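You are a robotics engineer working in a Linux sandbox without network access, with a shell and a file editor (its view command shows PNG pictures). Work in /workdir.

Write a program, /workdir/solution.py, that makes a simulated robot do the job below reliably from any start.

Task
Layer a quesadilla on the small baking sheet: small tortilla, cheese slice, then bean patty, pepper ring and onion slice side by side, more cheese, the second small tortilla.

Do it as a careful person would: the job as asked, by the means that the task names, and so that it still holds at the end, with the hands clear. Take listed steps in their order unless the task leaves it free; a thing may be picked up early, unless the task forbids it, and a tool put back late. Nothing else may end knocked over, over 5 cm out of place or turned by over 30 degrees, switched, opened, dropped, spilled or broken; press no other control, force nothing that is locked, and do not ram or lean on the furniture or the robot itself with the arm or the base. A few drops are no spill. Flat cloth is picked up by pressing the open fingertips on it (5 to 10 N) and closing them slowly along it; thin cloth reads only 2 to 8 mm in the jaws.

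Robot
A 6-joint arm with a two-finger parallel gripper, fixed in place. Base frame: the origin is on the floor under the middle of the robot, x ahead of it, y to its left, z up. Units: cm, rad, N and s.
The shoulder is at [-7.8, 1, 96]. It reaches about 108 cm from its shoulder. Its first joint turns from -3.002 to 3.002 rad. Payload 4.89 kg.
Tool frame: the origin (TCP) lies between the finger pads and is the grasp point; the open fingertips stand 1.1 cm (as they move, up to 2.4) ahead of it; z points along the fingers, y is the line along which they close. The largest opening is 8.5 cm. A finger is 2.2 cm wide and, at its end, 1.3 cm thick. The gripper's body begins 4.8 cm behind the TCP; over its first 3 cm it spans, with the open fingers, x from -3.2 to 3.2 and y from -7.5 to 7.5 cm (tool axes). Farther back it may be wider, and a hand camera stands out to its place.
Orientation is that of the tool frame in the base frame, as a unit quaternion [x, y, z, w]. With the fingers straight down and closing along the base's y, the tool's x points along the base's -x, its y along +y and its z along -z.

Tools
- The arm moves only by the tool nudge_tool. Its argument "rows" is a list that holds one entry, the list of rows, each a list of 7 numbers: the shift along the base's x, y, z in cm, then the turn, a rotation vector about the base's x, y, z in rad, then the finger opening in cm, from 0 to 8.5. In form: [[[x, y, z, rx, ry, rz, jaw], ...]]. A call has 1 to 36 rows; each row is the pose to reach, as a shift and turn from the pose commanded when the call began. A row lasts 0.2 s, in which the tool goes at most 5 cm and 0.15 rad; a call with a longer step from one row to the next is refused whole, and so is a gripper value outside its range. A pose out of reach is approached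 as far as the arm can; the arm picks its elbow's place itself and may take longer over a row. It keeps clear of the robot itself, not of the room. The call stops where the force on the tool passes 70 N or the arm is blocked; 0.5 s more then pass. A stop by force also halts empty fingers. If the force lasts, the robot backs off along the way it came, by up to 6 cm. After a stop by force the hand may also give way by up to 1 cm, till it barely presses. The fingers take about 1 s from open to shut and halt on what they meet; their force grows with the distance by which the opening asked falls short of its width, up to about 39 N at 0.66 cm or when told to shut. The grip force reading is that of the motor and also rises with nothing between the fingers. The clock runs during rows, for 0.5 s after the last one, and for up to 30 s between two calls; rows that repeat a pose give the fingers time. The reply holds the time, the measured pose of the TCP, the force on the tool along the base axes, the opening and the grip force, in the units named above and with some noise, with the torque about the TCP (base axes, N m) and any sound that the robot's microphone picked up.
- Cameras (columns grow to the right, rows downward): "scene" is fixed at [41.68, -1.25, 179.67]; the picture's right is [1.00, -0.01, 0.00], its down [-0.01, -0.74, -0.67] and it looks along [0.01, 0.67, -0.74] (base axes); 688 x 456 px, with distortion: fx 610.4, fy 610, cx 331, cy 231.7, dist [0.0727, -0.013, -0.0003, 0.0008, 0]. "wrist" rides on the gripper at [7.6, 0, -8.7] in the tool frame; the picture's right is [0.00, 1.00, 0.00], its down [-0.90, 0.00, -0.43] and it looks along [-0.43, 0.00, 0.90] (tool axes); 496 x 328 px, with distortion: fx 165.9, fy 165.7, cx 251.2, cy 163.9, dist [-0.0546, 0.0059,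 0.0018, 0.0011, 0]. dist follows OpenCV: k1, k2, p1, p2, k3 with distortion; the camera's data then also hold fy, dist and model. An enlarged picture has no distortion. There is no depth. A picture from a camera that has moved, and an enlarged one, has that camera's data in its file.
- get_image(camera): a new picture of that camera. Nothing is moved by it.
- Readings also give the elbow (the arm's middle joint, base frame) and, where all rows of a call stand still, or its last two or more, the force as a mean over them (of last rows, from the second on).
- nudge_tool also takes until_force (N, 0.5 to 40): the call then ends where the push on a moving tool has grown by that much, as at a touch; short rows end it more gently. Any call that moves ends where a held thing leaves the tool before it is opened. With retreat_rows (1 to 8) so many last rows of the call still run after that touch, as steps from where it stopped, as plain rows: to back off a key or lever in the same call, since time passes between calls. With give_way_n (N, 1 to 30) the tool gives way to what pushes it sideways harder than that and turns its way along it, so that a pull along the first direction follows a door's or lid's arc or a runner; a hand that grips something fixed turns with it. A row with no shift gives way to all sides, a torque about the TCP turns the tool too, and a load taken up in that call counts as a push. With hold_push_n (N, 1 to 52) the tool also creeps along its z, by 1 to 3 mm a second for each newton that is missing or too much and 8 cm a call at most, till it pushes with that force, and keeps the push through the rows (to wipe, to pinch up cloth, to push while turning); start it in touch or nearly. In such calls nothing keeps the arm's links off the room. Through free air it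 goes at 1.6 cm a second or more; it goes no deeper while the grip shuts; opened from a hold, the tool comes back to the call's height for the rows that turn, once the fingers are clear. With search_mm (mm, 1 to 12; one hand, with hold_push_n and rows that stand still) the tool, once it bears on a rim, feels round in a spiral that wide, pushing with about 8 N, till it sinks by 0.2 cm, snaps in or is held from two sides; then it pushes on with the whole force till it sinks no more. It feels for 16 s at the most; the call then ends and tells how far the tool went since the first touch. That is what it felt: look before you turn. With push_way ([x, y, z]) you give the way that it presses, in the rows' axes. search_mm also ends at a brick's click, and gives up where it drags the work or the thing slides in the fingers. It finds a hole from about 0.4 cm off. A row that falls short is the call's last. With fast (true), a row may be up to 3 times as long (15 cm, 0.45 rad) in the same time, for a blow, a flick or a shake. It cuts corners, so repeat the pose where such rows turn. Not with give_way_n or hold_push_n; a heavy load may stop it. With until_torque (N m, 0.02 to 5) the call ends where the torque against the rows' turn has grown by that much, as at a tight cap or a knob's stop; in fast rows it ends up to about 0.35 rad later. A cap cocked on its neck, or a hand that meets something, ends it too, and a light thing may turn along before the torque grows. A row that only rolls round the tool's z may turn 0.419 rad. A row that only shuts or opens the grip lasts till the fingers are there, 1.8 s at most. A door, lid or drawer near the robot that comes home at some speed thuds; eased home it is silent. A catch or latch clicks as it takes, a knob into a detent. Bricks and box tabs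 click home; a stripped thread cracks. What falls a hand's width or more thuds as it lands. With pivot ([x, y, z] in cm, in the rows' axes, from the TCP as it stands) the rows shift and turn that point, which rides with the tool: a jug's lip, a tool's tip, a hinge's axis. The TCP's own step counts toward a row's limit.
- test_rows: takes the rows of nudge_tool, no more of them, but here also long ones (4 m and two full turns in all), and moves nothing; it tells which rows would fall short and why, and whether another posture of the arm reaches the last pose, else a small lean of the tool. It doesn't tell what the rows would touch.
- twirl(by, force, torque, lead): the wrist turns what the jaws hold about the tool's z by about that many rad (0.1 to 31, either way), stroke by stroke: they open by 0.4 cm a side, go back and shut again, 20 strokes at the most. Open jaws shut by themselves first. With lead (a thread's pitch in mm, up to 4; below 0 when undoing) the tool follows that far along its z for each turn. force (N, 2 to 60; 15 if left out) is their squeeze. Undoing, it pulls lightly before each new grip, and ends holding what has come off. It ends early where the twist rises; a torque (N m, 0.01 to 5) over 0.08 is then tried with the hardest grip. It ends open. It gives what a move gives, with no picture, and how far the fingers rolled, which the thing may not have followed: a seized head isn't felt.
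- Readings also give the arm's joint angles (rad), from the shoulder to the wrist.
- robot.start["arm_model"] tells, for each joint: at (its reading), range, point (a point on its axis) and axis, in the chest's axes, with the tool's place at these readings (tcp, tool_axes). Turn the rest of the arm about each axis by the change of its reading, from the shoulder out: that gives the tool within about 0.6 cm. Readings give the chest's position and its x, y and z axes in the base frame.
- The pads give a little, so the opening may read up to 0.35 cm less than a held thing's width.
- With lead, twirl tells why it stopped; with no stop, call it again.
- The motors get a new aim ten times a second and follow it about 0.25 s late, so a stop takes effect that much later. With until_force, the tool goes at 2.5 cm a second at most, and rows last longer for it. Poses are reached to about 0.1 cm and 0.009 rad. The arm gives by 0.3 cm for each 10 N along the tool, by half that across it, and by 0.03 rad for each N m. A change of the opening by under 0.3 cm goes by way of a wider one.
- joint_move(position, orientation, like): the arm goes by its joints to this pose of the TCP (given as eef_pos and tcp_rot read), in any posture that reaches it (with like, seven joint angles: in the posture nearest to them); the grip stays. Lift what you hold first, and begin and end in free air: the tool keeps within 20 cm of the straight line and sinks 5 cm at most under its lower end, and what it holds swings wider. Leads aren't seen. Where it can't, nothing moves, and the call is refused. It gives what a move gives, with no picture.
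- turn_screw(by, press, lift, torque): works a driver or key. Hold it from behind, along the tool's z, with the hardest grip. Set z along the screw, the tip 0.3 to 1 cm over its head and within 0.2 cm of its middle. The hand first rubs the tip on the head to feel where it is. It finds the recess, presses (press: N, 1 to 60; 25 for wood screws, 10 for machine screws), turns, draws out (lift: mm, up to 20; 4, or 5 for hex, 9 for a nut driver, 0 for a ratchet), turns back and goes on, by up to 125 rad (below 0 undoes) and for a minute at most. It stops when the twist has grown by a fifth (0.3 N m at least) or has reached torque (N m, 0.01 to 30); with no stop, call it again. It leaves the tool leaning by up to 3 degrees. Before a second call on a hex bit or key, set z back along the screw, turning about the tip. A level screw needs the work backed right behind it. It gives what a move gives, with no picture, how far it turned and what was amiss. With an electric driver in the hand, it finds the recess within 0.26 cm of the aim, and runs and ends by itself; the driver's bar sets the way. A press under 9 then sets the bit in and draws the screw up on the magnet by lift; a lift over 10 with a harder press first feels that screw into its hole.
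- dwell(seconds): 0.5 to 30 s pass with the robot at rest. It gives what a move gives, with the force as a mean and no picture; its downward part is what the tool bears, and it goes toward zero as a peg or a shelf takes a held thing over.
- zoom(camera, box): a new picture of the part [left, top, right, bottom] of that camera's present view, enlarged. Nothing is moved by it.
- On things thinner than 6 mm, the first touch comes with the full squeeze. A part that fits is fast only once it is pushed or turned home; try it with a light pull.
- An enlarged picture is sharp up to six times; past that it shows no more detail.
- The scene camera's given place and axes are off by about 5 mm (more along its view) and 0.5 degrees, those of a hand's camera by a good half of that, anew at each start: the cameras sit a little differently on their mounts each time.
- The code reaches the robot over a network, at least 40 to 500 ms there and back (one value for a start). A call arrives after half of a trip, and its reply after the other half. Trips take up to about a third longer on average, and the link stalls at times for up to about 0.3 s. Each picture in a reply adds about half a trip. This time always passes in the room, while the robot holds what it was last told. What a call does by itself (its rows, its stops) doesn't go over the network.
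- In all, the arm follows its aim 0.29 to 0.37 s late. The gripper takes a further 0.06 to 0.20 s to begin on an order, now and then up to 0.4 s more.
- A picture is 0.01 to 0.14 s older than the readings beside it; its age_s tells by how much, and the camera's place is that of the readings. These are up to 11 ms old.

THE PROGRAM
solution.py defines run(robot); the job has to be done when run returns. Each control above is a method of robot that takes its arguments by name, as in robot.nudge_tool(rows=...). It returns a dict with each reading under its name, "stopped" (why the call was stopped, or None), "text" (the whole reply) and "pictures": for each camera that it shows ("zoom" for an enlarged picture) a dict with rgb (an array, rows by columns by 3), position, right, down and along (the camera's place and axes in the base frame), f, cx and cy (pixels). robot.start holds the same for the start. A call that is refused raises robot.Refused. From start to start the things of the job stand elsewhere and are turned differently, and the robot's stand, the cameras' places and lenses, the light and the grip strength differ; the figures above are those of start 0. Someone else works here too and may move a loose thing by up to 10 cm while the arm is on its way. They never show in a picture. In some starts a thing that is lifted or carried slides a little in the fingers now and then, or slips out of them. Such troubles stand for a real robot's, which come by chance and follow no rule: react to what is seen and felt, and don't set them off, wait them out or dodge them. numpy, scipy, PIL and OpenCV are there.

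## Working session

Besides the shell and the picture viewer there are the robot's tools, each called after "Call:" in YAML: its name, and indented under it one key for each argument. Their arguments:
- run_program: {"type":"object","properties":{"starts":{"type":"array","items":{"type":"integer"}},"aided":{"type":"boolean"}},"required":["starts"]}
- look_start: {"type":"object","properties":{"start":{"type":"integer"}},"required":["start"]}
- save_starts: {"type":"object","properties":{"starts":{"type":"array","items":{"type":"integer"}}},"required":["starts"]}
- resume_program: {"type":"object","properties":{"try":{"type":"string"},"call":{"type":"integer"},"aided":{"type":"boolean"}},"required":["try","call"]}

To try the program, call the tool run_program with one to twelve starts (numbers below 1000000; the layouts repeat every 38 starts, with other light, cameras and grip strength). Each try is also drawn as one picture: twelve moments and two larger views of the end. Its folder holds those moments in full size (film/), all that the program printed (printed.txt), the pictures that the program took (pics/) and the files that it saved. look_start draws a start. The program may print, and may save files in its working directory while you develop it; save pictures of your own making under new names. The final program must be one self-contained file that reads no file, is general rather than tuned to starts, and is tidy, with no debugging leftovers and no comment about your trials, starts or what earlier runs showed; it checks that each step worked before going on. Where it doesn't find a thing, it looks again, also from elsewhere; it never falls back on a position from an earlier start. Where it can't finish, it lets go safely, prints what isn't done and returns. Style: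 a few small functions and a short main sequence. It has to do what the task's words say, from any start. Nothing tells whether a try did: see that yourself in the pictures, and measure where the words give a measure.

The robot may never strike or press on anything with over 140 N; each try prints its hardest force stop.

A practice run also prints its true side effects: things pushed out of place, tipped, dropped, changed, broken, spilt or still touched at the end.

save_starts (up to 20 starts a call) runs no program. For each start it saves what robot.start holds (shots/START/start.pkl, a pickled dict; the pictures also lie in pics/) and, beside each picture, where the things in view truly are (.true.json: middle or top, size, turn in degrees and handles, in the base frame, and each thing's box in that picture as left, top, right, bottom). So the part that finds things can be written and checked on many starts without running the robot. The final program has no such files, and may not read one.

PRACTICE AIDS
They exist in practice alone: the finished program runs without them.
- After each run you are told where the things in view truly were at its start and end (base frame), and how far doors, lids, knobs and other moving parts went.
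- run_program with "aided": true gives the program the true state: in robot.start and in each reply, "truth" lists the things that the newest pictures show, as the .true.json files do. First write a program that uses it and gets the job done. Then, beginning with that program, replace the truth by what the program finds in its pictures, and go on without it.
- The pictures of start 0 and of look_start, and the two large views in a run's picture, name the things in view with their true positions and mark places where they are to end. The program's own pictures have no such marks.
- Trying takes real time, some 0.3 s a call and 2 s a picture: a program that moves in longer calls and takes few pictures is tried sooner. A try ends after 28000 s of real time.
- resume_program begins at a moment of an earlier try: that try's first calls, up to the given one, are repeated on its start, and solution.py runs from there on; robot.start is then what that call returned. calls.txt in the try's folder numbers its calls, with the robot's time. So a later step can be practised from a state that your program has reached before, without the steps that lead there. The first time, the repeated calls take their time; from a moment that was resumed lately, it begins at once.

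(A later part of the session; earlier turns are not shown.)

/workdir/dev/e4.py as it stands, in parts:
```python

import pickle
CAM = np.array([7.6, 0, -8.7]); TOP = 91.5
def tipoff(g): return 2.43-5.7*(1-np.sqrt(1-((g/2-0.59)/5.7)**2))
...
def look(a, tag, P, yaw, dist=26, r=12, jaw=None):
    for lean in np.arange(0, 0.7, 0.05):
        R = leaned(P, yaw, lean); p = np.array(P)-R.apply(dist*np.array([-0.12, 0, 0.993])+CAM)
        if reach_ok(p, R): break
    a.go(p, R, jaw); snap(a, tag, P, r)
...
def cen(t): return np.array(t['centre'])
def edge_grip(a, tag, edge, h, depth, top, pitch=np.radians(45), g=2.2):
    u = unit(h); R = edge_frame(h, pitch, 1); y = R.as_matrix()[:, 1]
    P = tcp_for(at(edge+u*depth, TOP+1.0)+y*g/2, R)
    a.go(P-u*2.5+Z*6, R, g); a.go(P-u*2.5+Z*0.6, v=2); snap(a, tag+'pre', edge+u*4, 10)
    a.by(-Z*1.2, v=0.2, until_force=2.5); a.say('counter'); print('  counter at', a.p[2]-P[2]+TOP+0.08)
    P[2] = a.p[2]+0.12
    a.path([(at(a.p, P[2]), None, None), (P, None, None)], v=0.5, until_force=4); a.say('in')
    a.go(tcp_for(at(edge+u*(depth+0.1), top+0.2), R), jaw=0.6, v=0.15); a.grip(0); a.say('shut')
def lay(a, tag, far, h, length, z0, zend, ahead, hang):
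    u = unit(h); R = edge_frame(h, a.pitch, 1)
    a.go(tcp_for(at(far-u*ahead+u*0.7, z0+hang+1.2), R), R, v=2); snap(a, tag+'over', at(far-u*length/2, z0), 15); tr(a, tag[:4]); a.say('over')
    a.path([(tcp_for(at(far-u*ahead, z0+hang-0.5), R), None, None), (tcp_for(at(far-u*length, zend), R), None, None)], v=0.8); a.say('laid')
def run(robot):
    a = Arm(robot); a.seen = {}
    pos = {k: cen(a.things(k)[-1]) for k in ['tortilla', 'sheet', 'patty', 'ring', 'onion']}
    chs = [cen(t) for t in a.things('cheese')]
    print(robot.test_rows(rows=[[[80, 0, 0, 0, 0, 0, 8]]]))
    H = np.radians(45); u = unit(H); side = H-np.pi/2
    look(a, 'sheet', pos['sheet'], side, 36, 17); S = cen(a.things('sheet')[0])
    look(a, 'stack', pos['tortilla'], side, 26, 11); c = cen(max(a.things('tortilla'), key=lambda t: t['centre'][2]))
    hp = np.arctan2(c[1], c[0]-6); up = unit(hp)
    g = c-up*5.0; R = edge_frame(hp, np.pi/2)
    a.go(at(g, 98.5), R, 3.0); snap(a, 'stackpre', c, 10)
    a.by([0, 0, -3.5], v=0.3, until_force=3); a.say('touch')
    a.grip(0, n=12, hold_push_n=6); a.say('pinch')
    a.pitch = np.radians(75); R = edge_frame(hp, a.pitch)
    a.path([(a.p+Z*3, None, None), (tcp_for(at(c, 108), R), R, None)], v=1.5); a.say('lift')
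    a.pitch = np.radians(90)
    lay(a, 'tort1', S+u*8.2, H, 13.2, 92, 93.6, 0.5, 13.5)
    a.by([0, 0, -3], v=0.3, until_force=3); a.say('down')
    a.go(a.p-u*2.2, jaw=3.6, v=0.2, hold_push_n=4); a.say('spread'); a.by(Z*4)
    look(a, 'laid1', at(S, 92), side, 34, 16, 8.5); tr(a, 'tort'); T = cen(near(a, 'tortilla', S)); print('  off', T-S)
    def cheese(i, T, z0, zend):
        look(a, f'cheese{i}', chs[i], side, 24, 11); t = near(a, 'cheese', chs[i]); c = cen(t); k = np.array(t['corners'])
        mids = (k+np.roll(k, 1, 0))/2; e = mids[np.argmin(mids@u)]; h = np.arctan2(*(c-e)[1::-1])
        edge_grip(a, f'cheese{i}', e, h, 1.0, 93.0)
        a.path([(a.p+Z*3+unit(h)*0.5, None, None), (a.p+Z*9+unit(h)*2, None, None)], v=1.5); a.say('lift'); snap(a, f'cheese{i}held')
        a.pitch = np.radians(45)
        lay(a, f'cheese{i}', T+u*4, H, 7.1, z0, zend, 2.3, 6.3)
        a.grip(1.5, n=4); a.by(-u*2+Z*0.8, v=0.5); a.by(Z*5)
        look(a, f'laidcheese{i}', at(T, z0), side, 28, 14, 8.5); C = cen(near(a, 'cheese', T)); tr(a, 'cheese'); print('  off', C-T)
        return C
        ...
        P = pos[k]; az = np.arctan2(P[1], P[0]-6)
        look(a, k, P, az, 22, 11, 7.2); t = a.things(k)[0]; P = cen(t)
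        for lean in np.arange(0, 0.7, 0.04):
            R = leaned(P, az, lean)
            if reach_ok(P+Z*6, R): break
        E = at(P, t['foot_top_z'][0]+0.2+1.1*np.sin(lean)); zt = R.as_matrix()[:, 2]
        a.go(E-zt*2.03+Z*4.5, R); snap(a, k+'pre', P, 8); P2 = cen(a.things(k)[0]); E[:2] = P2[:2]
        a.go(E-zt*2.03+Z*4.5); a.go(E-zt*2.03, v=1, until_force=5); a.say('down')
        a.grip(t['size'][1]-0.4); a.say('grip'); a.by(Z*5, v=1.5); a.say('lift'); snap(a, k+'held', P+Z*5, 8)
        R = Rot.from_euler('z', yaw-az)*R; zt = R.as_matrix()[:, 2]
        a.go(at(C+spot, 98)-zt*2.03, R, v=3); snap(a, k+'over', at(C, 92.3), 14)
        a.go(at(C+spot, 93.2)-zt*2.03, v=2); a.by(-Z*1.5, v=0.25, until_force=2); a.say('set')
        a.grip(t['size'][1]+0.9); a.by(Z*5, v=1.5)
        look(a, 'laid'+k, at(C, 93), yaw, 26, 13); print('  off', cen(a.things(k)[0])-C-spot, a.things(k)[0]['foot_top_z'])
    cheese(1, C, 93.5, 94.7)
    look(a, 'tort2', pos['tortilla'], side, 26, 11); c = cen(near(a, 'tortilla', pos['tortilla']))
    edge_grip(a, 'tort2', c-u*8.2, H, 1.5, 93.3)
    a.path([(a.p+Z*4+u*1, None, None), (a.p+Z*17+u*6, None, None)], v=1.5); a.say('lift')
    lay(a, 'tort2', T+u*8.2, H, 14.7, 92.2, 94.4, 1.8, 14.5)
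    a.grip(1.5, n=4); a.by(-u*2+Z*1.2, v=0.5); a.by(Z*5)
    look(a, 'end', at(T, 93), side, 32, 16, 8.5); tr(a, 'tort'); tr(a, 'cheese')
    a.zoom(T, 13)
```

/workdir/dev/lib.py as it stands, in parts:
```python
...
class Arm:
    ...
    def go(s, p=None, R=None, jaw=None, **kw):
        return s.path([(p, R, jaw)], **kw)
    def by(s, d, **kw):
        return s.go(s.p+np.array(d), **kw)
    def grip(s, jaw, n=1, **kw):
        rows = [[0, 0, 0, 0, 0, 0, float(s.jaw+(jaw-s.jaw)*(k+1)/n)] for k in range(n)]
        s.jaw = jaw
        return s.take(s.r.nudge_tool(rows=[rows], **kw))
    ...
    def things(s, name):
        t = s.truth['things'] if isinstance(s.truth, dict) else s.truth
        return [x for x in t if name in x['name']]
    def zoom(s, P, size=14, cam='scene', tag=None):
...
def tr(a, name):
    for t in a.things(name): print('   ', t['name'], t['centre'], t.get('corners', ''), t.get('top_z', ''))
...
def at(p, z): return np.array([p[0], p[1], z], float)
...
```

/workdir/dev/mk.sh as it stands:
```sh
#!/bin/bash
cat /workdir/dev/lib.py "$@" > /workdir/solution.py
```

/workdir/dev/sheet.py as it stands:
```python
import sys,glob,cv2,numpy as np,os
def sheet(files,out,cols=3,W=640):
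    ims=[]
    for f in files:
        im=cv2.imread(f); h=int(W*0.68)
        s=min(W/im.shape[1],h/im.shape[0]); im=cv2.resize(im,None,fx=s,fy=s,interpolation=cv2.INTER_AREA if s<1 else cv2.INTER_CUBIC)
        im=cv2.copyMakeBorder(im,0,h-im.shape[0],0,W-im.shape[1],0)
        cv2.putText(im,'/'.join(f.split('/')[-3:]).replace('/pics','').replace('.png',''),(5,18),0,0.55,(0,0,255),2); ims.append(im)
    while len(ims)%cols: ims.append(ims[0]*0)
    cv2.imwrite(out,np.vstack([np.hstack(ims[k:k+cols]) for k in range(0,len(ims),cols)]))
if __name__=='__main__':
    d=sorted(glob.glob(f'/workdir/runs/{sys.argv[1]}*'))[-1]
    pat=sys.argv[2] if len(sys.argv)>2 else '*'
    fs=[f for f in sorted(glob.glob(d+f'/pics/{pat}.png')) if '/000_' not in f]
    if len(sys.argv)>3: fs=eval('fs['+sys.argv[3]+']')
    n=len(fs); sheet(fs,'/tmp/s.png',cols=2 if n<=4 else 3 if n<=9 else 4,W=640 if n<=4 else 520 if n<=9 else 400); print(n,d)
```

Call:
run_program:
  starts: [0,30]
  aided: true

```text
start 0: the program ran to its end; ended at 256 s after 126 calls; force stops 0; side effects: none; picture: runs/006_start0/film.png
truly, at the start (base frame, cm): small tortilla middle [28.0, 89.1, 93.3]; small tortilla middle [28.1, 89.7, 93.5]; cheese slice middle [53.0, 50.7, 93.0]; cheese slice middle [60.6, 44.8, 93.0]; red pepper ring middle [60.3, 62.5, 93.5], turned -18.0 degrees; onion slice middle [61.8, 54.2, 93.5], turned -38.0 degrees; black bean patty middle [70.3, 54.8, 93.5], turned -38.0 degrees; small baking sheet middle [42.5, 68.8, 92.3], turned -48.0 degrees
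truly, at the end (base frame, cm): small tortilla middle [40.4, 67.1, 93.3]; small tortilla middle [40.3, 68.9, 92.0]; small baking sheet middle [41.7, 68.0, 92.3], turned -48.0 degrees; chopping board middle [61.3, 53.5, 92.2], turned -38.0 degrees; round board middle [28.1, 89.4, 92.4], turned -13.0 degrees; turner middle [72.2, 72.3, 92.5], turned -45.0 degrees; cereal bowl middle [72.1, 89.8, 94.9], turned -45.0 degrees
truly, parts that move: narrow cupboard drawer slides from 0 (shut) to 475 (open) mm: 0 at the start, 0 to 0 on the way, 0 at the end; left wide cupboard door turns from 0 (shut) to 108 (open) degrees: 0 at the start, 0 to 0 on the way, 0 at the end; right wide cupboard door turns from 0 (shut) to 108 (open) degrees: 0 at the start, 0 to 0 on the way, 0 at the end
8.08, 41.98, 94.79] F [-0.1, -0.6, 0.4] T [-0.03, -0.01, -0.02] gap 2.21 ff 0.0 None
shut t 193.7 p [57.72, 41.34, 94.91] F [-1.2, 1.1, 0.1] T [-0.02, 0.0, 0.03] gap 0.12 ff 30.5 None
lift t 196.4 p [58.91, 42.81, 103.91] F [-0.3, 0.0, -0.3] T [-0.04, 0.0, 0.0] gap 0.14 ff 29.2 None
    cheese slice [40.2, 68.6, 92.2] [[45.9, 69.0, 92.2], [39.8, 74.3, 92.2], [34.5, 68.2, 92.3], [40.6, 62.9, 92.2]] 92.3
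    cheese slice [42.0, 68.3, 98.1] [[45.5, 65.6, 94.4], [39.6, 71.5, 95.8], [38.6, 70.9, 101.7], [43.8, 64.8, 102.0]] 102.0
over t 201.5 p [40.26, 66.87, 102.69] F [0.3, 1.2, 0.2] T [0.02, 0.02, 0.02] gap 0.14 ff 41.8 None
laid t 205.8 p [36.3, 62.86, 96.4] F [-0.1, 0.0, 0.0] T [0.03, 0.0, -0.01] gap 0.14 ff 41.3 None
    cheese slice [40.2, 68.6, 92.2] [[45.9, 69.0, 92.2], [39.8, 74.3, 92.2], [34.5, 68.2, 92.3], [40.6, 62.9, 92.2]] 92.3
    cheese slice [39.6, 65.9, 93.6] [[39.8, 71.7, 93.6], [33.9, 66.1, 93.6], [39.3, 60.3, 93.5], [45.3, 65.7, 93.6]] 93.7
  off [-0.1 -0.4  1.3]
counter t 225.4 p [20.89, 81.98, 94.65] F [0.0, 0.4, 0.9] T [0.02, 0.0, 0.0] gap 2.2 ff 0.1 stopped in row 7: the force on the tool changed by as much as was asked; the commanded pose now lies on the row's line, as far along as the tool got
  counter at 91.2551262658471
in t 227.7 p [22.61, 83.76, 94.78] F [0.2, 1.0, 0.5] T [0.03, -0.03, -0.03] gap 2.26 ff 0.1 None
shut t 231.9 p [22.2, 83.25, 95.23] F [0.5, 0.6, 1.2] T [0.01, -0.02, 0.0] gap 0.2 ff 38.8 None
lift t 235.7 p [26.41, 87.48, 112.15] F [-0.3, -0.4, -0.4] T [0.01, 0.0, -0.02] gap 0.2 ff 38.8 None
    small tortilla [45.7, 72.5, 101.6] [[46.3, 76.6, 94.8], [39.1, 74.0, 102.2], [46.2, 66.4, 102.8], [50.3, 72.7, 94.7]] 109.3
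    small tortilla [40.3, 68.9, 92.0] [[41.2, 77.1, 92.0], [32.5, 70.8, 92.0], [38.3, 60.9, 92.2], [48.6, 67.4, 92.0]] 92.4
over t 239.4 p [44.51, 71.29, 109.71] F [0.6, -1.0, -0.8] T [0.0, 0.03, 0.03] gap 0.2 ff 39.0 None
laid t 246.3 p [34.98, 61.77, 96.12] F [0.0, -0.3, -0.5] T [0.0, -0.02, 0.0] gap 0.2 ff 38.9 None
    small tortilla [40.4, 67.1, 93.3] [[48.7, 66.5, 93.1], [40.5, 75.4, 93.4], [32.4, 66.5, 92.8], [39.7, 59.2, 92.7]] 93.9
    small tortilla [40.3, 68.9, 92.0] [[41.2, 77.1, 92.0], [32.5, 70.8, 92.0], [38.3, 60.9, 92.2], [48.6, 67.4, 92.0]] 92.4
    cheese slice [40.2, 68.6, 92.2] [[45.9, 69.0, 92.2], [39.8, 74.3, 92.2], [34.5, 68.2, 92.3], [40.6, 62.9, 92.2]] 92.3
    cheese slice [39.6, 65.9, 93.6] [[39.8, 71.7, 93.6], [33.9, 66.1, 93.2], [39.3, 60.4, 93.1], [45.3, 65.7, 93.6]] 93.7

start 30: the program ran to its end; ended at 225 s after 126 calls; force stops 0; side effects: none; picture: runs/006_start30/film.png
truly, at the start (base frame, cm): small tortilla middle [40.5, 69.2, 93.3]; small tortilla middle [41.1, 69.4, 93.5]; cheese slice middle [69.8, 38.6, 93.0]; cheese slice middle [77.1, 32.3, 93.0]; red pepper ring middle [77.7, 50.0, 93.5], turned -21.0 degrees; onion slice middle [78.8, 41.7, 93.5], turned -41.0 degrees; black bean patty middle [87.2, 41.8, 93.5], turned -41.0 degrees; small baking sheet middle [58.5, 55.6, 92.3], turned -43.0 degrees
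truly, at the end (base frame, cm): small tortilla middle [56.1, 52.8, 93.3]; small tortilla middle [56.6, 54.3, 92.0]; onion slice middle [52.3, 49.3, 92.8], turned -25.0 degrees; small baking sheet middle [57.4, 54.5, 92.3], turned -42.0 degrees; chopping board middle [78.2, 40.9, 92.2], turned -41.0 degrees; round board middle [40.8, 69.3, 92.4], turned -78.0 degrees; turner middle [86.4, 58.1, 92.5], turned -45.0 degrees; cereal bowl middle [86.3, 75.7, 94.9], turned -45.0 degrees
truly, parts that move: narrow cupboard drawer slides from 0 (shut) to 475 (open) mm: 0 at the start, 0 to 0 on the way, 0 at the end; left wide cupboard door turns from 0 (shut) to 108 (open) degrees: 0 at the start, 0 to 0 on the way, 0 at the end; right wide cupboard door turns from 0 (shut) to 108 (open) degrees: 0 at the start, 0 to 0 on the way, 0 at the end
s asked; the commanded pose now lies on the row's line, as far along as the tool got
  counter at 91.2551262658471
in t 165.3 p [74.49, 29.39, 94.65] F [0.5, 0.0, 0.9] T [0.01, 0.04, 0.02] gap 2.18 ff 0.2 None
shut t 169.2 p [74.04, 29.18, 94.98] F [0.0, 1.3, 1.5] T [0.02, -0.03, -0.02] gap 0.2 ff 23.5 None
lift t 171.8 p [75.52, 30.66, 103.92] F [0.3, 1.0, 0.0] T [-0.01, -0.05, -0.02] gap 0.2 ff 20.1 None
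    cheese slice [56.7, 54.5, 92.2] [[62.3, 55.3, 92.2], [55.9, 60.1, 92.2], [51.0, 53.7, 92.4], [57.4, 48.8, 92.2]] 92.5
    cheese slice [56.2, 53.3, 98.0] [[54.2, 57.1, 94.1], [52.6, 55.4, 101.7], [58.1, 49.5, 101.7], [59.1, 50.3, 96.9]] 101.7
over t 176.1 p [54.45, 51.67, 102.49] F [-0.3, 0.6, 1.0] T [0.01, 0.0, 0.01] gap 0.2 ff 24.4 None
laid t 179.7 p [50.95, 48.03, 96.52] F [0.4, 0.4, -0.8] T [-0.03, -0.01, 0.03] gap 0.2 ff 23.5 None
    cheese slice [56.7, 54.5, 92.2] [[62.3, 55.3, 92.2], [55.9, 60.1, 92.2], [51.0, 53.7, 92.4], [57.4, 48.8, 92.2]] 92.4
    cheese slice [54.2, 51.0, 93.5] [[59.9, 51.0, 93.4], [54.2, 56.8, 93.7], [48.5, 51.1, 93.3], [54.1, 45.4, 93.3]] 93.7
  off [ 0.  -0.3  1.1]
counter t 197.0 p [33.28, 62.19, 94.64] F [-0.1, 0.2, 2.5] T [-0.04, -0.03, 0.03] gap 2.12 ff 0.0 None
  counter at 91.24512626584709
in t 199.1 p [35.18, 63.77, 94.66] F [-0.1, -0.2, -0.1] T [-0.02, 0.0, -0.03] gap 2.17 ff 0.0 None
shut t 202.8 p [34.62, 63.52, 95.18] F [-0.1, 0.8, 0.2] T [0.03, -0.05, 0.01] gap 0.15 ff 16.3 None
lift t 206.3 p [38.87, 67.71, 112.19] F [0.3, 0.6, -0.3] T [0.03, -0.03, -0.02] gap 0.2 ff 27.0 None
    small tortilla [61.4, 57.9, 101.2] [[67.3, 52.2, 99.9], [55.7, 63.8, 101.0], [55.7, 63.8, 101.7], [67.0, 51.9, 102.1]] 108.9
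    small tortilla [56.6, 54.3, 92.0] [[62.7, 59.9, 92.0], [50.6, 59.9, 92.0], [51.1, 48.3, 92.0], [62.2, 48.2, 92.0]] 92.6
over t 209.7 p [59.78, 56.94, 109.39] F [0.1, -0.3, 0.0] T [0.03, 0.02, 0.01] gap 0.2 ff 26.7 None
laid t 216.1 p [50.16, 47.38, 96.2] F [-1.7, -0.6, -1.2] T [-0.05, 0.04, 0.05] gap 0.2 ff 22.4 None
    small tortilla [56.1, 52.8, 93.3] [[58.8, 60.6, 92.7], [48.3, 54.9, 92.2], [53.4, 45.3, 93.4], [63.6, 49.4, 93.2]] 93.9
    small tortilla [56.6, 54.3, 92.0] [[62.7, 59.9, 92.0], [50.6, 59.9, 92.0], [51.1, 48.3, 92.0], [62.2, 48.2, 92.0]] 92.6
    cheese slice [56.7, 54.5, 92.2] [[62.3, 55.3, 92.2], [55.9, 60.1, 92.2], [51.0, 53.7, 92.4], [57.4, 48.8, 92.2]] 92.4
    cheese slice [54.2, 51.0, 93.5] [[59.9, 51.0, 93.4], [54.2, 56.8, 93.6], [48.5, 51.1, 93.1], [54.1, 45.4, 93.2]] 93.7
```

```bash
cd /workdir; d=$(ls -d runs/* | tail -1); cat $d/printed.txt | cut -c1-600 | head -1;  cat $d/printed.txt | cut -c1-130 | sed 's/ T \[[^]]*\]//' | tail -n +2
```

```text
{'stopped': None, 'text': 'would fall short: row 1 (row 1: joint 3 at its end (1 is at the shoulder); short by 23.3 cm and 0.0 rad; no clear posture reaches the last pose from here)', 'would fall short': 'row 1 (row 1: joint 3 at its end (1 is at the shoulder); short by 23.3 cm and 0.0 rad; no clear posture reaches the last pose from here)', 'truth': [{'name': 'small tortilla', 'centre': [40.5, 69.2, 93.3], 'corners': [[48.4, 71.5, 93.2], [40.6, 77.5, 93.2], [32.1, 68.7, 93.0], [42.2, 61.0, 93.1]], 'top_z': 93.4}, {'name': 'small tortilla', 'centre': [41.1, 69.4, 93.5], 'corners': [[48.9, 71.1
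touch t 11.8 p [38.76, 65.25, 95.98] F [0.6, 0.6, 1.5] gap 3.06 ff 0.5 stopped in row 11: the force on the t
pinch t 16.8 p [38.88, 65.3, 96.04] F [0.5, -0.1, 5.9] gap 0.33 ff 22.8 None
lift t 19.7 p [40.8, 68.9, 110.0] F [-0.3, 0.5, -0.3] gap 0.33 ff 23.0 None
    small tortilla [40.5, 69.2, 93.3] [[48.4, 71.5, 93.3], [40.6, 77.5, 93.2], [32.1, 68.7, 93.0], [42.2, 61.0, 93.1]] 93.4
    small tortilla [63.8, 61.7, 102.8] [[70.1, 56.5, 102.3], [58.0, 67.5, 102.6], [57.9, 66.2, 107.0], [69.0, 56.1, 106.3]] 108.0
over t 23.2 p [63.41, 61.68, 109.15] F [-0.3, -0.1, -0.9] gap 0.33 ff 22.5 None
laid t 29.6 p [54.86, 51.99, 95.96] F [0.0, 0.2, -0.1] gap 0.33 ff 22.9 None
down t 31.9 p [54.9, 51.92, 94.58] F [0.0, 0.1, 2.5] gap 0.33 ff 23.0 stopped in row 7: the force on the too
spread t 35.0 p [53.27, 50.41, 94.44] F [0.9, -0.3, 4.3] gap 3.56 ff 0.1 None
    small tortilla [40.5, 69.2, 93.3] [[48.4, 71.5, 93.3], [40.6, 77.5, 93.2], [32.1, 68.7, 93.0], [42.2, 61.0, 93.1]] 93.4
    small tortilla [56.0, 53.2, 92.1] [[63.9, 53.3, 92.0], [56.4, 61.4, 92.0], [47.7, 53.6, 92.9], [58.1, 45.1, 92.9]] 93.2
  off [-2.5 -2.4 -0.2]
counter t 48.2 p [65.91, 33.31, 94.66] F [-0.1, -0.3, 0.0] gap 2.21 ff 0.1 stopped in row 7: the force on th
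  counter at 91.26512626584709
in t 50.5 p [67.32, 35.49, 94.71] F [-0.7, -0.5, 0.2] gap 2.21 ff 0.0 None
shut t 54.4 p [67.05, 34.94, 94.87] F [-0.2, 0.5, 0.1] gap 0.19 ff 22.9 None
lift t 56.9 p [68.19, 36.58, 103.93] F [0.0, -0.5, -0.1] gap 0.19 ff 22.7 None
    cheese slice [58.1, 55.2, 96.3] [[61.3, 52.4, 95.4], [55.4, 58.4, 95.3], [54.6, 57.4, 100.2], [60.4, 51.8, 100.2]] 100.2
    cheese slice [77.2, 32.4, 93.0] [[83.0, 32.6, 93.0], [77.0, 38.2, 93.0], [71.5, 32.2, 93.0], [77.4, 26.8, 93.0]] 93.0
over t 60.6 p [56.62, 53.72, 101.11] F [0.0, -0.4, 0.2] gap 0.19 ff 22.3 None
laid t 64.7 p [52.58, 49.88, 95.18] F [-0.2, 1.5, 2.5] gap 0.19 ff 22.7 None
  moved laidcheese0 small baking sheet [58.5, 55.6, 92.3] [57.4, 54.5, 92.3] 0
    cheese slice [54.2, 51.3, 92.4] [[60.0, 51.1, 92.2], [54.4, 57.0, 92.2], [48.6, 51.5, 93.1], [54.2, 45.7, 93.0]] 93.2
    cheese slice [77.2, 32.4, 93.0] [[83.0, 32.6, 93.0], [77.0, 38.2, 93.0], [71.5, 32.2, 93.0], [77.4, 26.8, 93.0]] 93.0
  off [-1.8 -1.9  0.3]
down t 81.7 p [87.14, 41.68, 95.2] F [0.4, 0.2, 0.5] gap 7.2 ff 0.1 None
grip t 83.8 p [87.13, 41.68, 95.25] F [0.7, -0.2, 0.1] gap 5.24 ff 5.6 None
lift t 85.5 p [87.24, 41.59, 100.25] F [0.5, 0.6, -0.7] gap 5.24 ff 5.7 None
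  moved pattyheld black bean patty [87.4, 41.9, 93.5] [87.5, 41.7, 98.5] 0
  moved pattyover black bean patty [87.5, 41.7, 98.5] [53.4, 55.3, 98.1] 0
set t 93.5 p [53.67, 54.43, 94.64] F [-0.1, -0.2, 0.7] gap 5.24 ff 5.1 stopped in row 5: the force on the tool
  moved laidpatty black bean patty [53.4, 55.3, 98.1] [53.9, 54.7, 92.9] 0
  off [ 0.15961941 -0.3123106   0.5       ] [92.3, 93.5]
down t 107.8 p [77.85, 49.94, 95.25] F [0.7, 0.3, -0.8] gap 7.19 ff 0.0 None
grip t 110.0 p [77.85, 49.94, 95.3] F [-0.2, -0.5, 2.9] gap 5.49 ff 12.1 None
lift t 111.7 p [77.86, 49.99, 100.15] F [-1.2, 0.5, 0.1] gap 5.49 ff 12.1 None
  moved ringheld red pepper ring [77.9, 50.1, 93.5] [78.0, 50.1, 98.4] 0
  moved ringover red pepper ring [78.0, 50.1, 98.4] [58.1, 50.8, 98.4] 0
set t 119.2 p [57.8, 50.91, 94.7] F [0.4, 0.2, 0.8] gap 5.49 ff 12.4 stopped in row 4: the force on the too
  moved laidring red pepper ring [58.1, 50.8, 98.4] [57.9, 50.8, 93.0] 1
  moved laidring black bean patty [53.9, 54.7, 92.9] [54.7, 57.7, 92.9] 0
  off [-0.04766594 -0.00502525  0.6       ] [92.3, 93.7]
down t 135.4 p [79.01, 41.64, 95.17] F [0.4, -0.8, 0.2] gap 7.19 ff 0.0 None
grip t 137.6 p [79.0, 41.65, 95.2] F [0.0, 0.1, 0.2] gap 5.03 ff 5.4 None
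lift t 139.3 p [79.13, 41.6, 100.04] F [0.5, 0.1, -0.3] gap 5.07 ff 6.8 None
  moved onionheld onion slice [79.0, 41.8, 93.5] [79.1, 41.6, 98.4] 0
  moved onionover onion slice [79.1, 41.6, 98.4] [52.1, 49.3, 98.4] 0
set t 146.7 p [52.31, 49.35, 94.35] F [-0.3, 0.1, -0.2] gap 5.08 ff 6.0 stopped in row 6: the force on the to
  moved laidonion red pepper ring [57.9, 50.8, 93.0] [58.6, 51.1, 92.9] 0
  moved laidonion onion slice [52.1, 49.3, 98.4] [52.3, 49.3, 92.8] 4
  off [ 0.07989899 -0.02010101  0.4       ] [91.9, 93.6]
counter t 163.1 p [72.81, 27.87, 94.65] F [0.2, -1.0, 0.8] gap 2.18 ff 0.1 stopped in row 7: the force on the t
  counter at 91.2551262658471
in t 165.3 p [74.49, 29.39, 94.65] F [0.5, 0.0, 0.9] gap 2.18 ff 0.2 None
shut t 169.2 p [74.04, 29.18, 94.98] F [0.0, 1.3, 1.5] gap 0.2 ff 23.5 None
lift t 171.8 p [75.52, 30.66, 103.92] F [0.3, 1.0, 0.0] gap 0.2 ff 20.1 None
    cheese slice [56.7, 54.5, 92.2] [[62.3, 55.3, 92.2], [55.9, 60.1, 92.2], [51.0, 53.7, 92.4], [57.4, 48.8, 92.2]] 92.5
    cheese slice [56.2, 53.3, 98.0] [[54.2, 57.1, 94.1], [52.6, 55.4, 101.7], [58.1, 49.5, 101.7], [59.1, 50.3, 96.9]] 101.7
over t 176.1 p [54.45, 51.67, 102.49] F [-0.3, 0.6, 1.0] gap 0.2 ff 24.4 None
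laid t 179.7 p [50.95, 48.03, 96.52] F [0.4, 0.4, -0.8] gap 0.2 ff 23.5 None
    cheese slice [56.7, 54.5, 92.2] [[62.3, 55.3, 92.2], [55.9, 60.1, 92.2], [51.0, 53.7, 92.4], [57.4, 48.8, 92.2]] 92.4
    cheese slice [54.2, 51.0, 93.5] [[59.9, 51.0, 93.4], [54.2, 56.8, 93.7], [48.5, 51.1, 93.3], [54.1, 45.4, 93.3]] 93.7
  off [ 0.  -0.3  1.1]
counter t 197.0 p [33.28, 62.19, 94.64] F [-0.1, 0.2, 2.5] gap 2.12 ff 0.0 None
  counter at 91.24512626584709
in t 199.1 p [35.18, 63.77, 94.66] F [-0.1, -0.2, -0.1] gap 2.17 ff 0.0 None
shut t 202.8 p [34.62, 63.52, 95.18] F [-0.1, 0.8, 0.2] gap 0.15 ff 16.3 None
lift t 206.3 p [38.87, 67.71, 112.19] F [0.3, 0.6, -0.3] gap 0.2 ff 27.0 None
    small tortilla [61.4, 57.9, 101.2] [[67.3, 52.2, 99.9], [55.7, 63.8, 101.0], [55.7, 63.8, 101.7], [67.0, 51.9, 102.1]] 108.9
    small tortilla [56.6, 54.3, 92.0] [[62.7, 59.9, 92.0], [50.6, 59.9, 92.0], [51.1, 48.3, 92.0], [62.2, 48.2, 92.0]] 92.6
over t 209.7 p [59.78, 56.94, 109.39] F [0.1, -0.3, 0.0] gap 0.2 ff 26.7 None
laid t 216.1 p [50.16, 47.38, 96.2] F [-1.7, -0.6, -1.2] gap 0.2 ff 22.4 None
    small tortilla [56.1, 52.8, 93.3] [[58.8, 60.6, 92.7], [48.3, 54.9, 92.2], [53.4, 45.3, 93.4], [63.6, 49.4, 93.2]] 93.9
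    small tortilla [56.6, 54.3, 92.0] [[62.7, 59.9, 92.0], [50.6, 59.9, 92.0], [51.1, 48.3, 92.0], [62.2, 48.2, 92.0]] 92.6
    cheese slice [56.7, 54.5, 92.2] [[62.3, 55.3, 92.2], [55.9, 60.1, 92.2], [51.0, 53.7, 92.4], [57.4, 48.8, 92.2]] 92.4
    cheese slice [54.2, 51.0, 93.5] [[59.9, 51.0, 93.4], [54.2, 56.8, 93.6], [48.5, 51.1, 93.1], [54.1, 45.4, 93.2]] 93.7
```

```bash
cd /workdir; python3 dev/sheet.py 006_start30; grep -E "moved|off|counter at" runs/006_start0/printed.txt | grep -vE "held|over" | cut -c1-120
```

```text
35 /workdir/runs/006_start30
  off [-1.8 -1.3 -0.2]
  counter at 91.2851262658471
  moved laidcheese0 small baking sheet [42.5, 68.8, 92.3] [41.7, 68.0, 92.3] 0
  off [-1.  -1.2  0.2]
  moved laidpatty black bean patty [39.2, 70.0, 98.3] [39.3, 70.0, 92.9] 0
  off [ 0.05961941 -0.0123106   0.6       ] [92.3, 93.5]
  moved laidring red pepper ring [43.5, 65.8, 98.5] [43.5, 65.8, 92.9] 0
  moved laidring black bean patty [39.3, 70.0, 92.9] [39.8, 71.3, 92.9] 0
  off [ 0.05233406 -0.00502525  0.6       ] [92.3, 93.6]
  moved laidonion red pepper ring [43.5, 65.8, 92.9] [43.4, 66.3, 92.9] 0
  moved laidonion onion slice [37.8, 64.4, 98.4] [37.8, 64.3, 92.9] 2
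  moved laidonion black bean patty [39.8, 71.3, 92.9] [39.7, 71.9, 92.9] 0
  off [ 0.07989899 -0.02010101  0.6       ] [92.2, 93.6]
  counter at 91.26512626584709
  off [-0.1 -0.4  1.3]
  counter at 91.2551262658471
```

View /tmp/s.png

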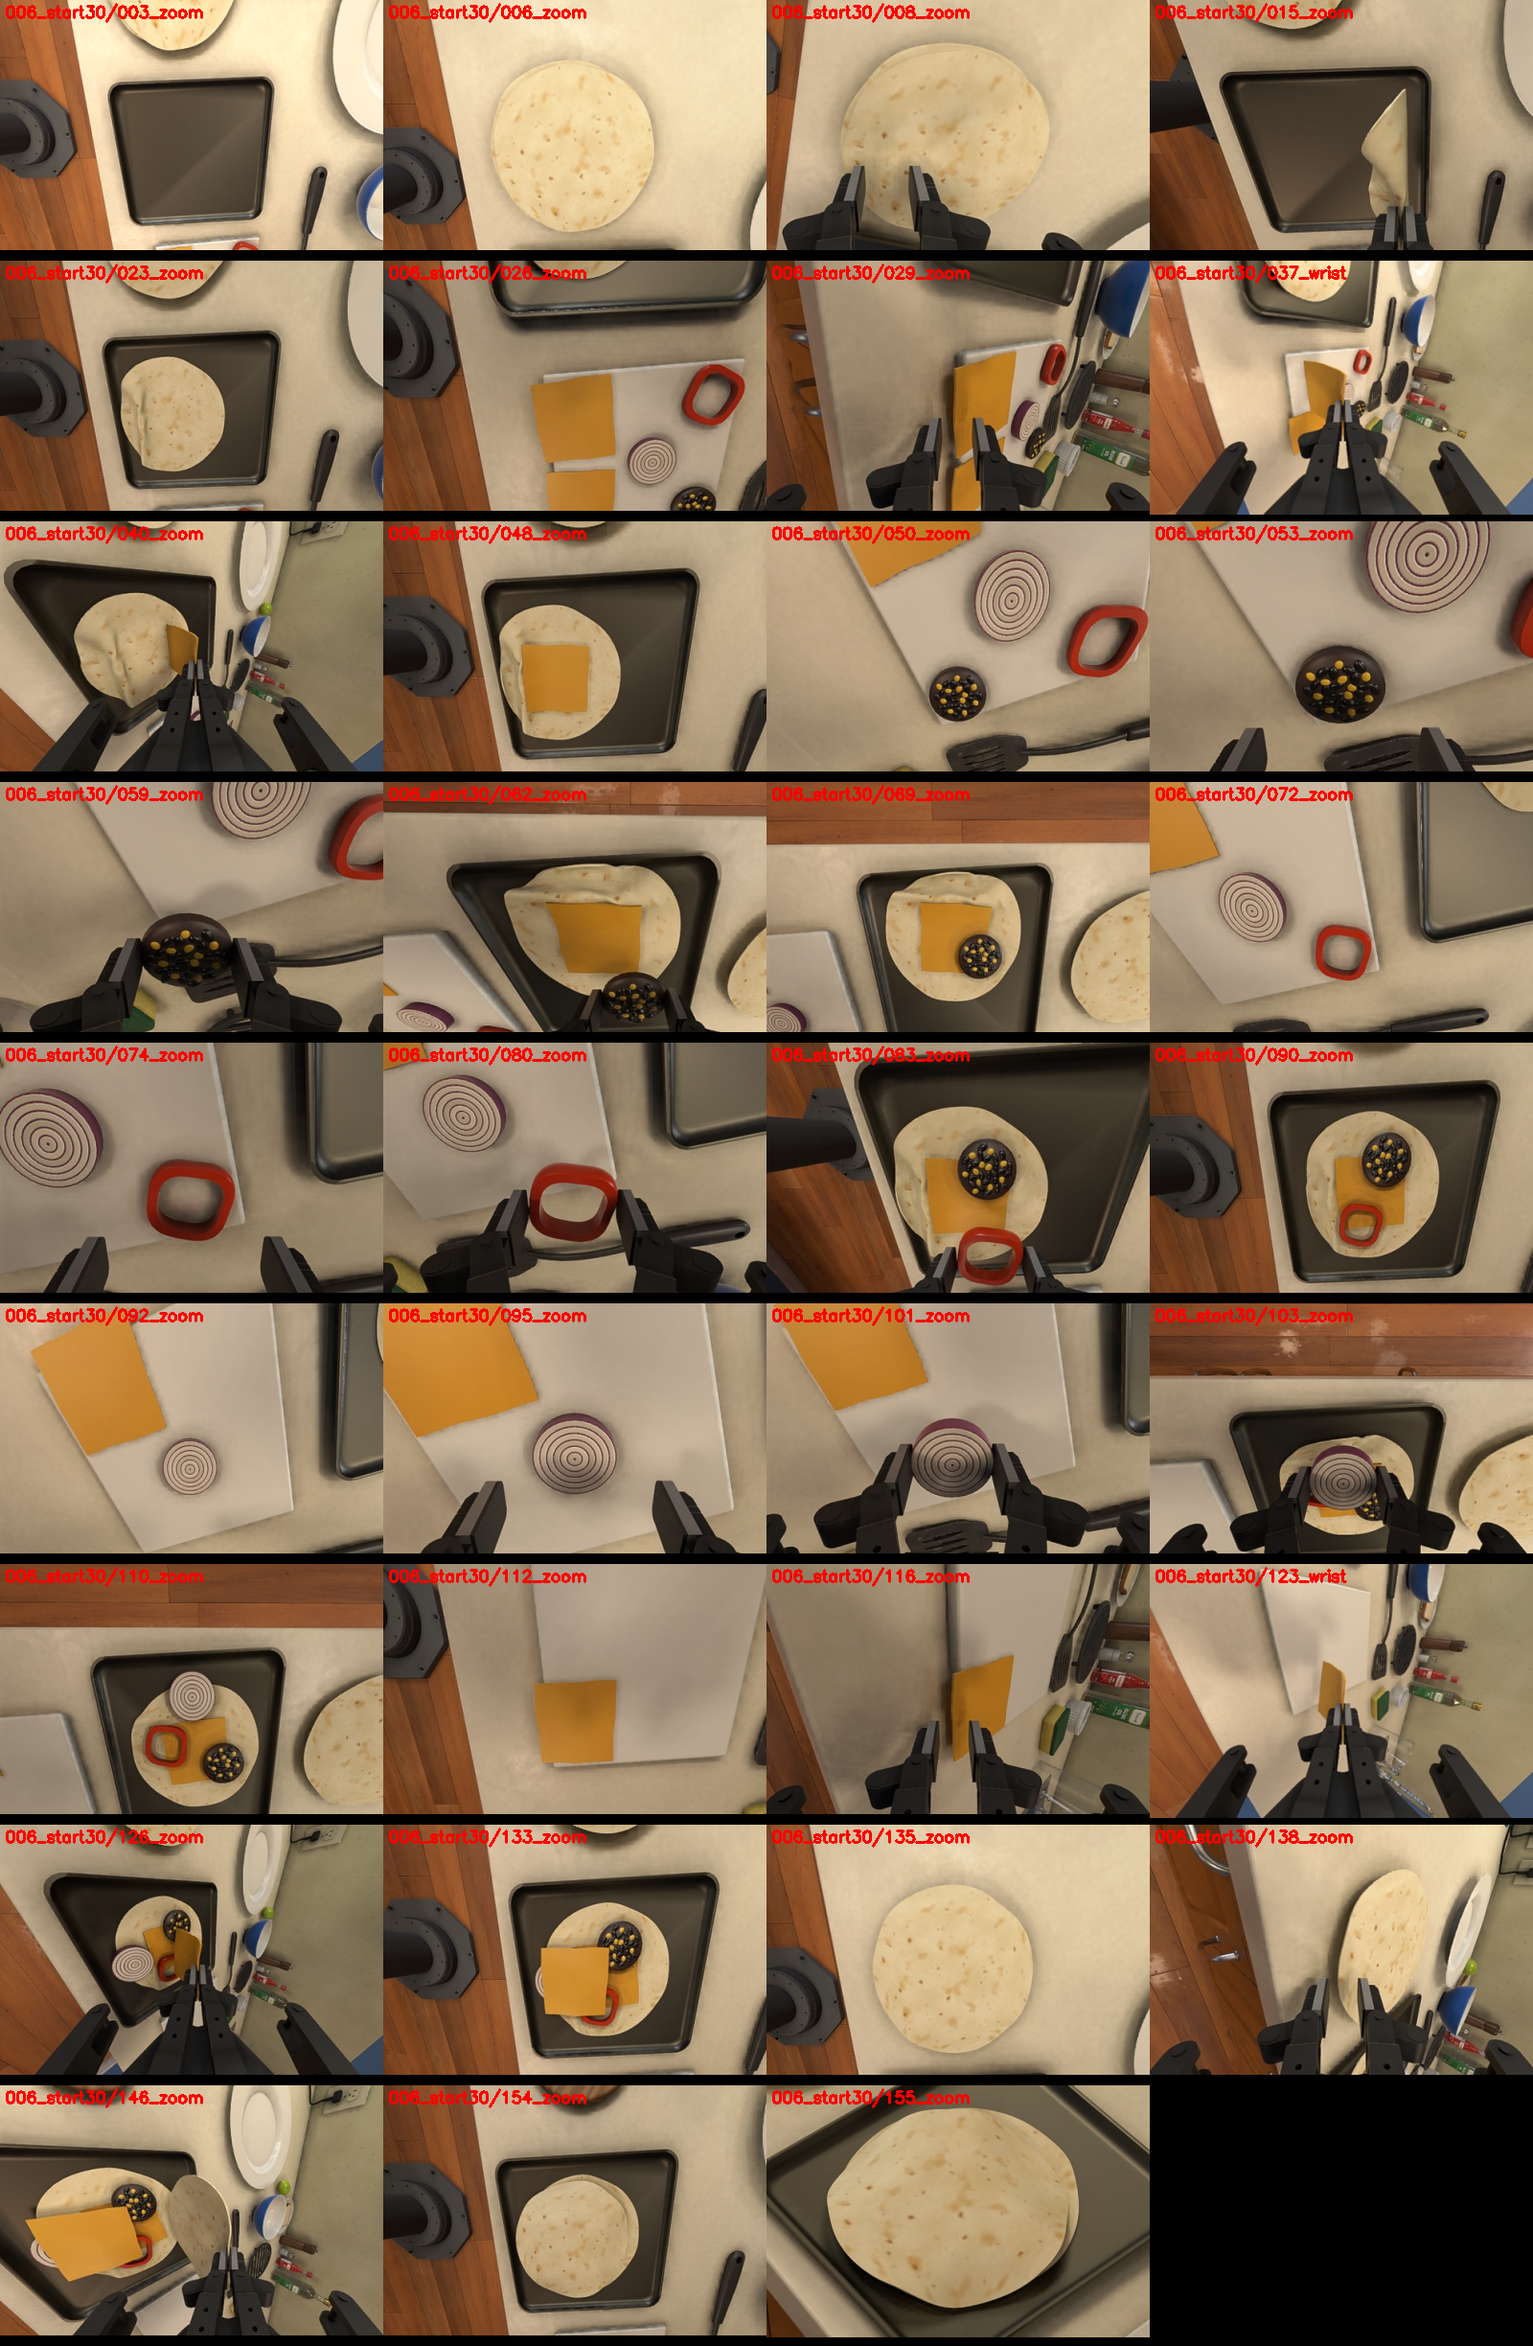

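```bash
cd /workdir; python3 - <<'E'
s=open('dev/e4.py').read()
s=s.replace("import pickle\n","import pickle, builtins\ndef print(*x):\n    with open('log.txt','a') as f: builtins.print(*x,file=f)\n")
s=s.replace("    print(robot.test_rows(rows=[[[80, 0, 0, 0, 0, 0, 8]]]))\n","")
s=s.replace("lay(a, 'tort1', S+u*8.2, H, 13.2, 92, 93.6, 0.5, 13.5)","lay(a, 'tort1', S+u*8.2, H, 11.2, 92, 93.6, 0.0, 13.5)")
s=s.replace("a.go(a.p-u*2.2, jaw=3.6, v=0.2, hold_push_n=4)","a.go(a.p-u*2.0, jaw=3.4, v=0.17, hold_push_n=5)")
s=s.replace("a.grip(1.5, n=4); a.by(-u*2+Z*0.8, v=0.5)","a.go(a.p+(u+Z)*0.45, jaw=1.5, v=0.2); a.by(-u*2+Z*0.4, v=0.5)")
s=s.replace("a.grip(1.5, n=4); a.by(-u*2+Z*1.2, v=0.5)","a.go(a.p+(u+Z)*0.45, jaw=1.5, v=0.2); a.by(-u*2.2+Z*0.8, v=0.5)")
s=s.replace("lay(a, 'tort2', T+u*8.2, H, 14.7, 92.2, 94.4, 1.8, 14.5)","lay(a, 'tort2', T+u*8.4, H, 14.3, 92.2, 94.6, 1.6, 14.5)")
s=s.replace("P[2] = a.p[2]+0.12","P[2] = a.p[2]+0.25")
s=s.replace("a.by(-Z*1.2, v=0.2, until_force=2.5)","a.by(-Z*1.5, v=0.2, until_force=2.5)")
s=s.replace("print('  off', C-T)","print('  off', C-T); tr(a,'tort')")
s=s.replace("a.grip(t['size'][1]-0.4)","a.grip(t['size'][1]-0.55)")
s=s.replace("look(a, 'laid'+k, at(C, 93), yaw, 26, 13);","look(a, 'laid'+k, at(C, 93), yaw, 26, 13); tr(a,'tort');")
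s=s.replace("    a.zoom(T, 13)\n","    print('  off', cen(max([t for t in a.things('tort') if np.linalg.norm(cen(t)-T)<8], key=lambda t:t['centre'][2]))-T)\n    a.zoom(T, 13)\n")
open('dev/e4.py','w').write(s)
E
dev/mk.sh dev/e4.py
```

```text
(no output)
```

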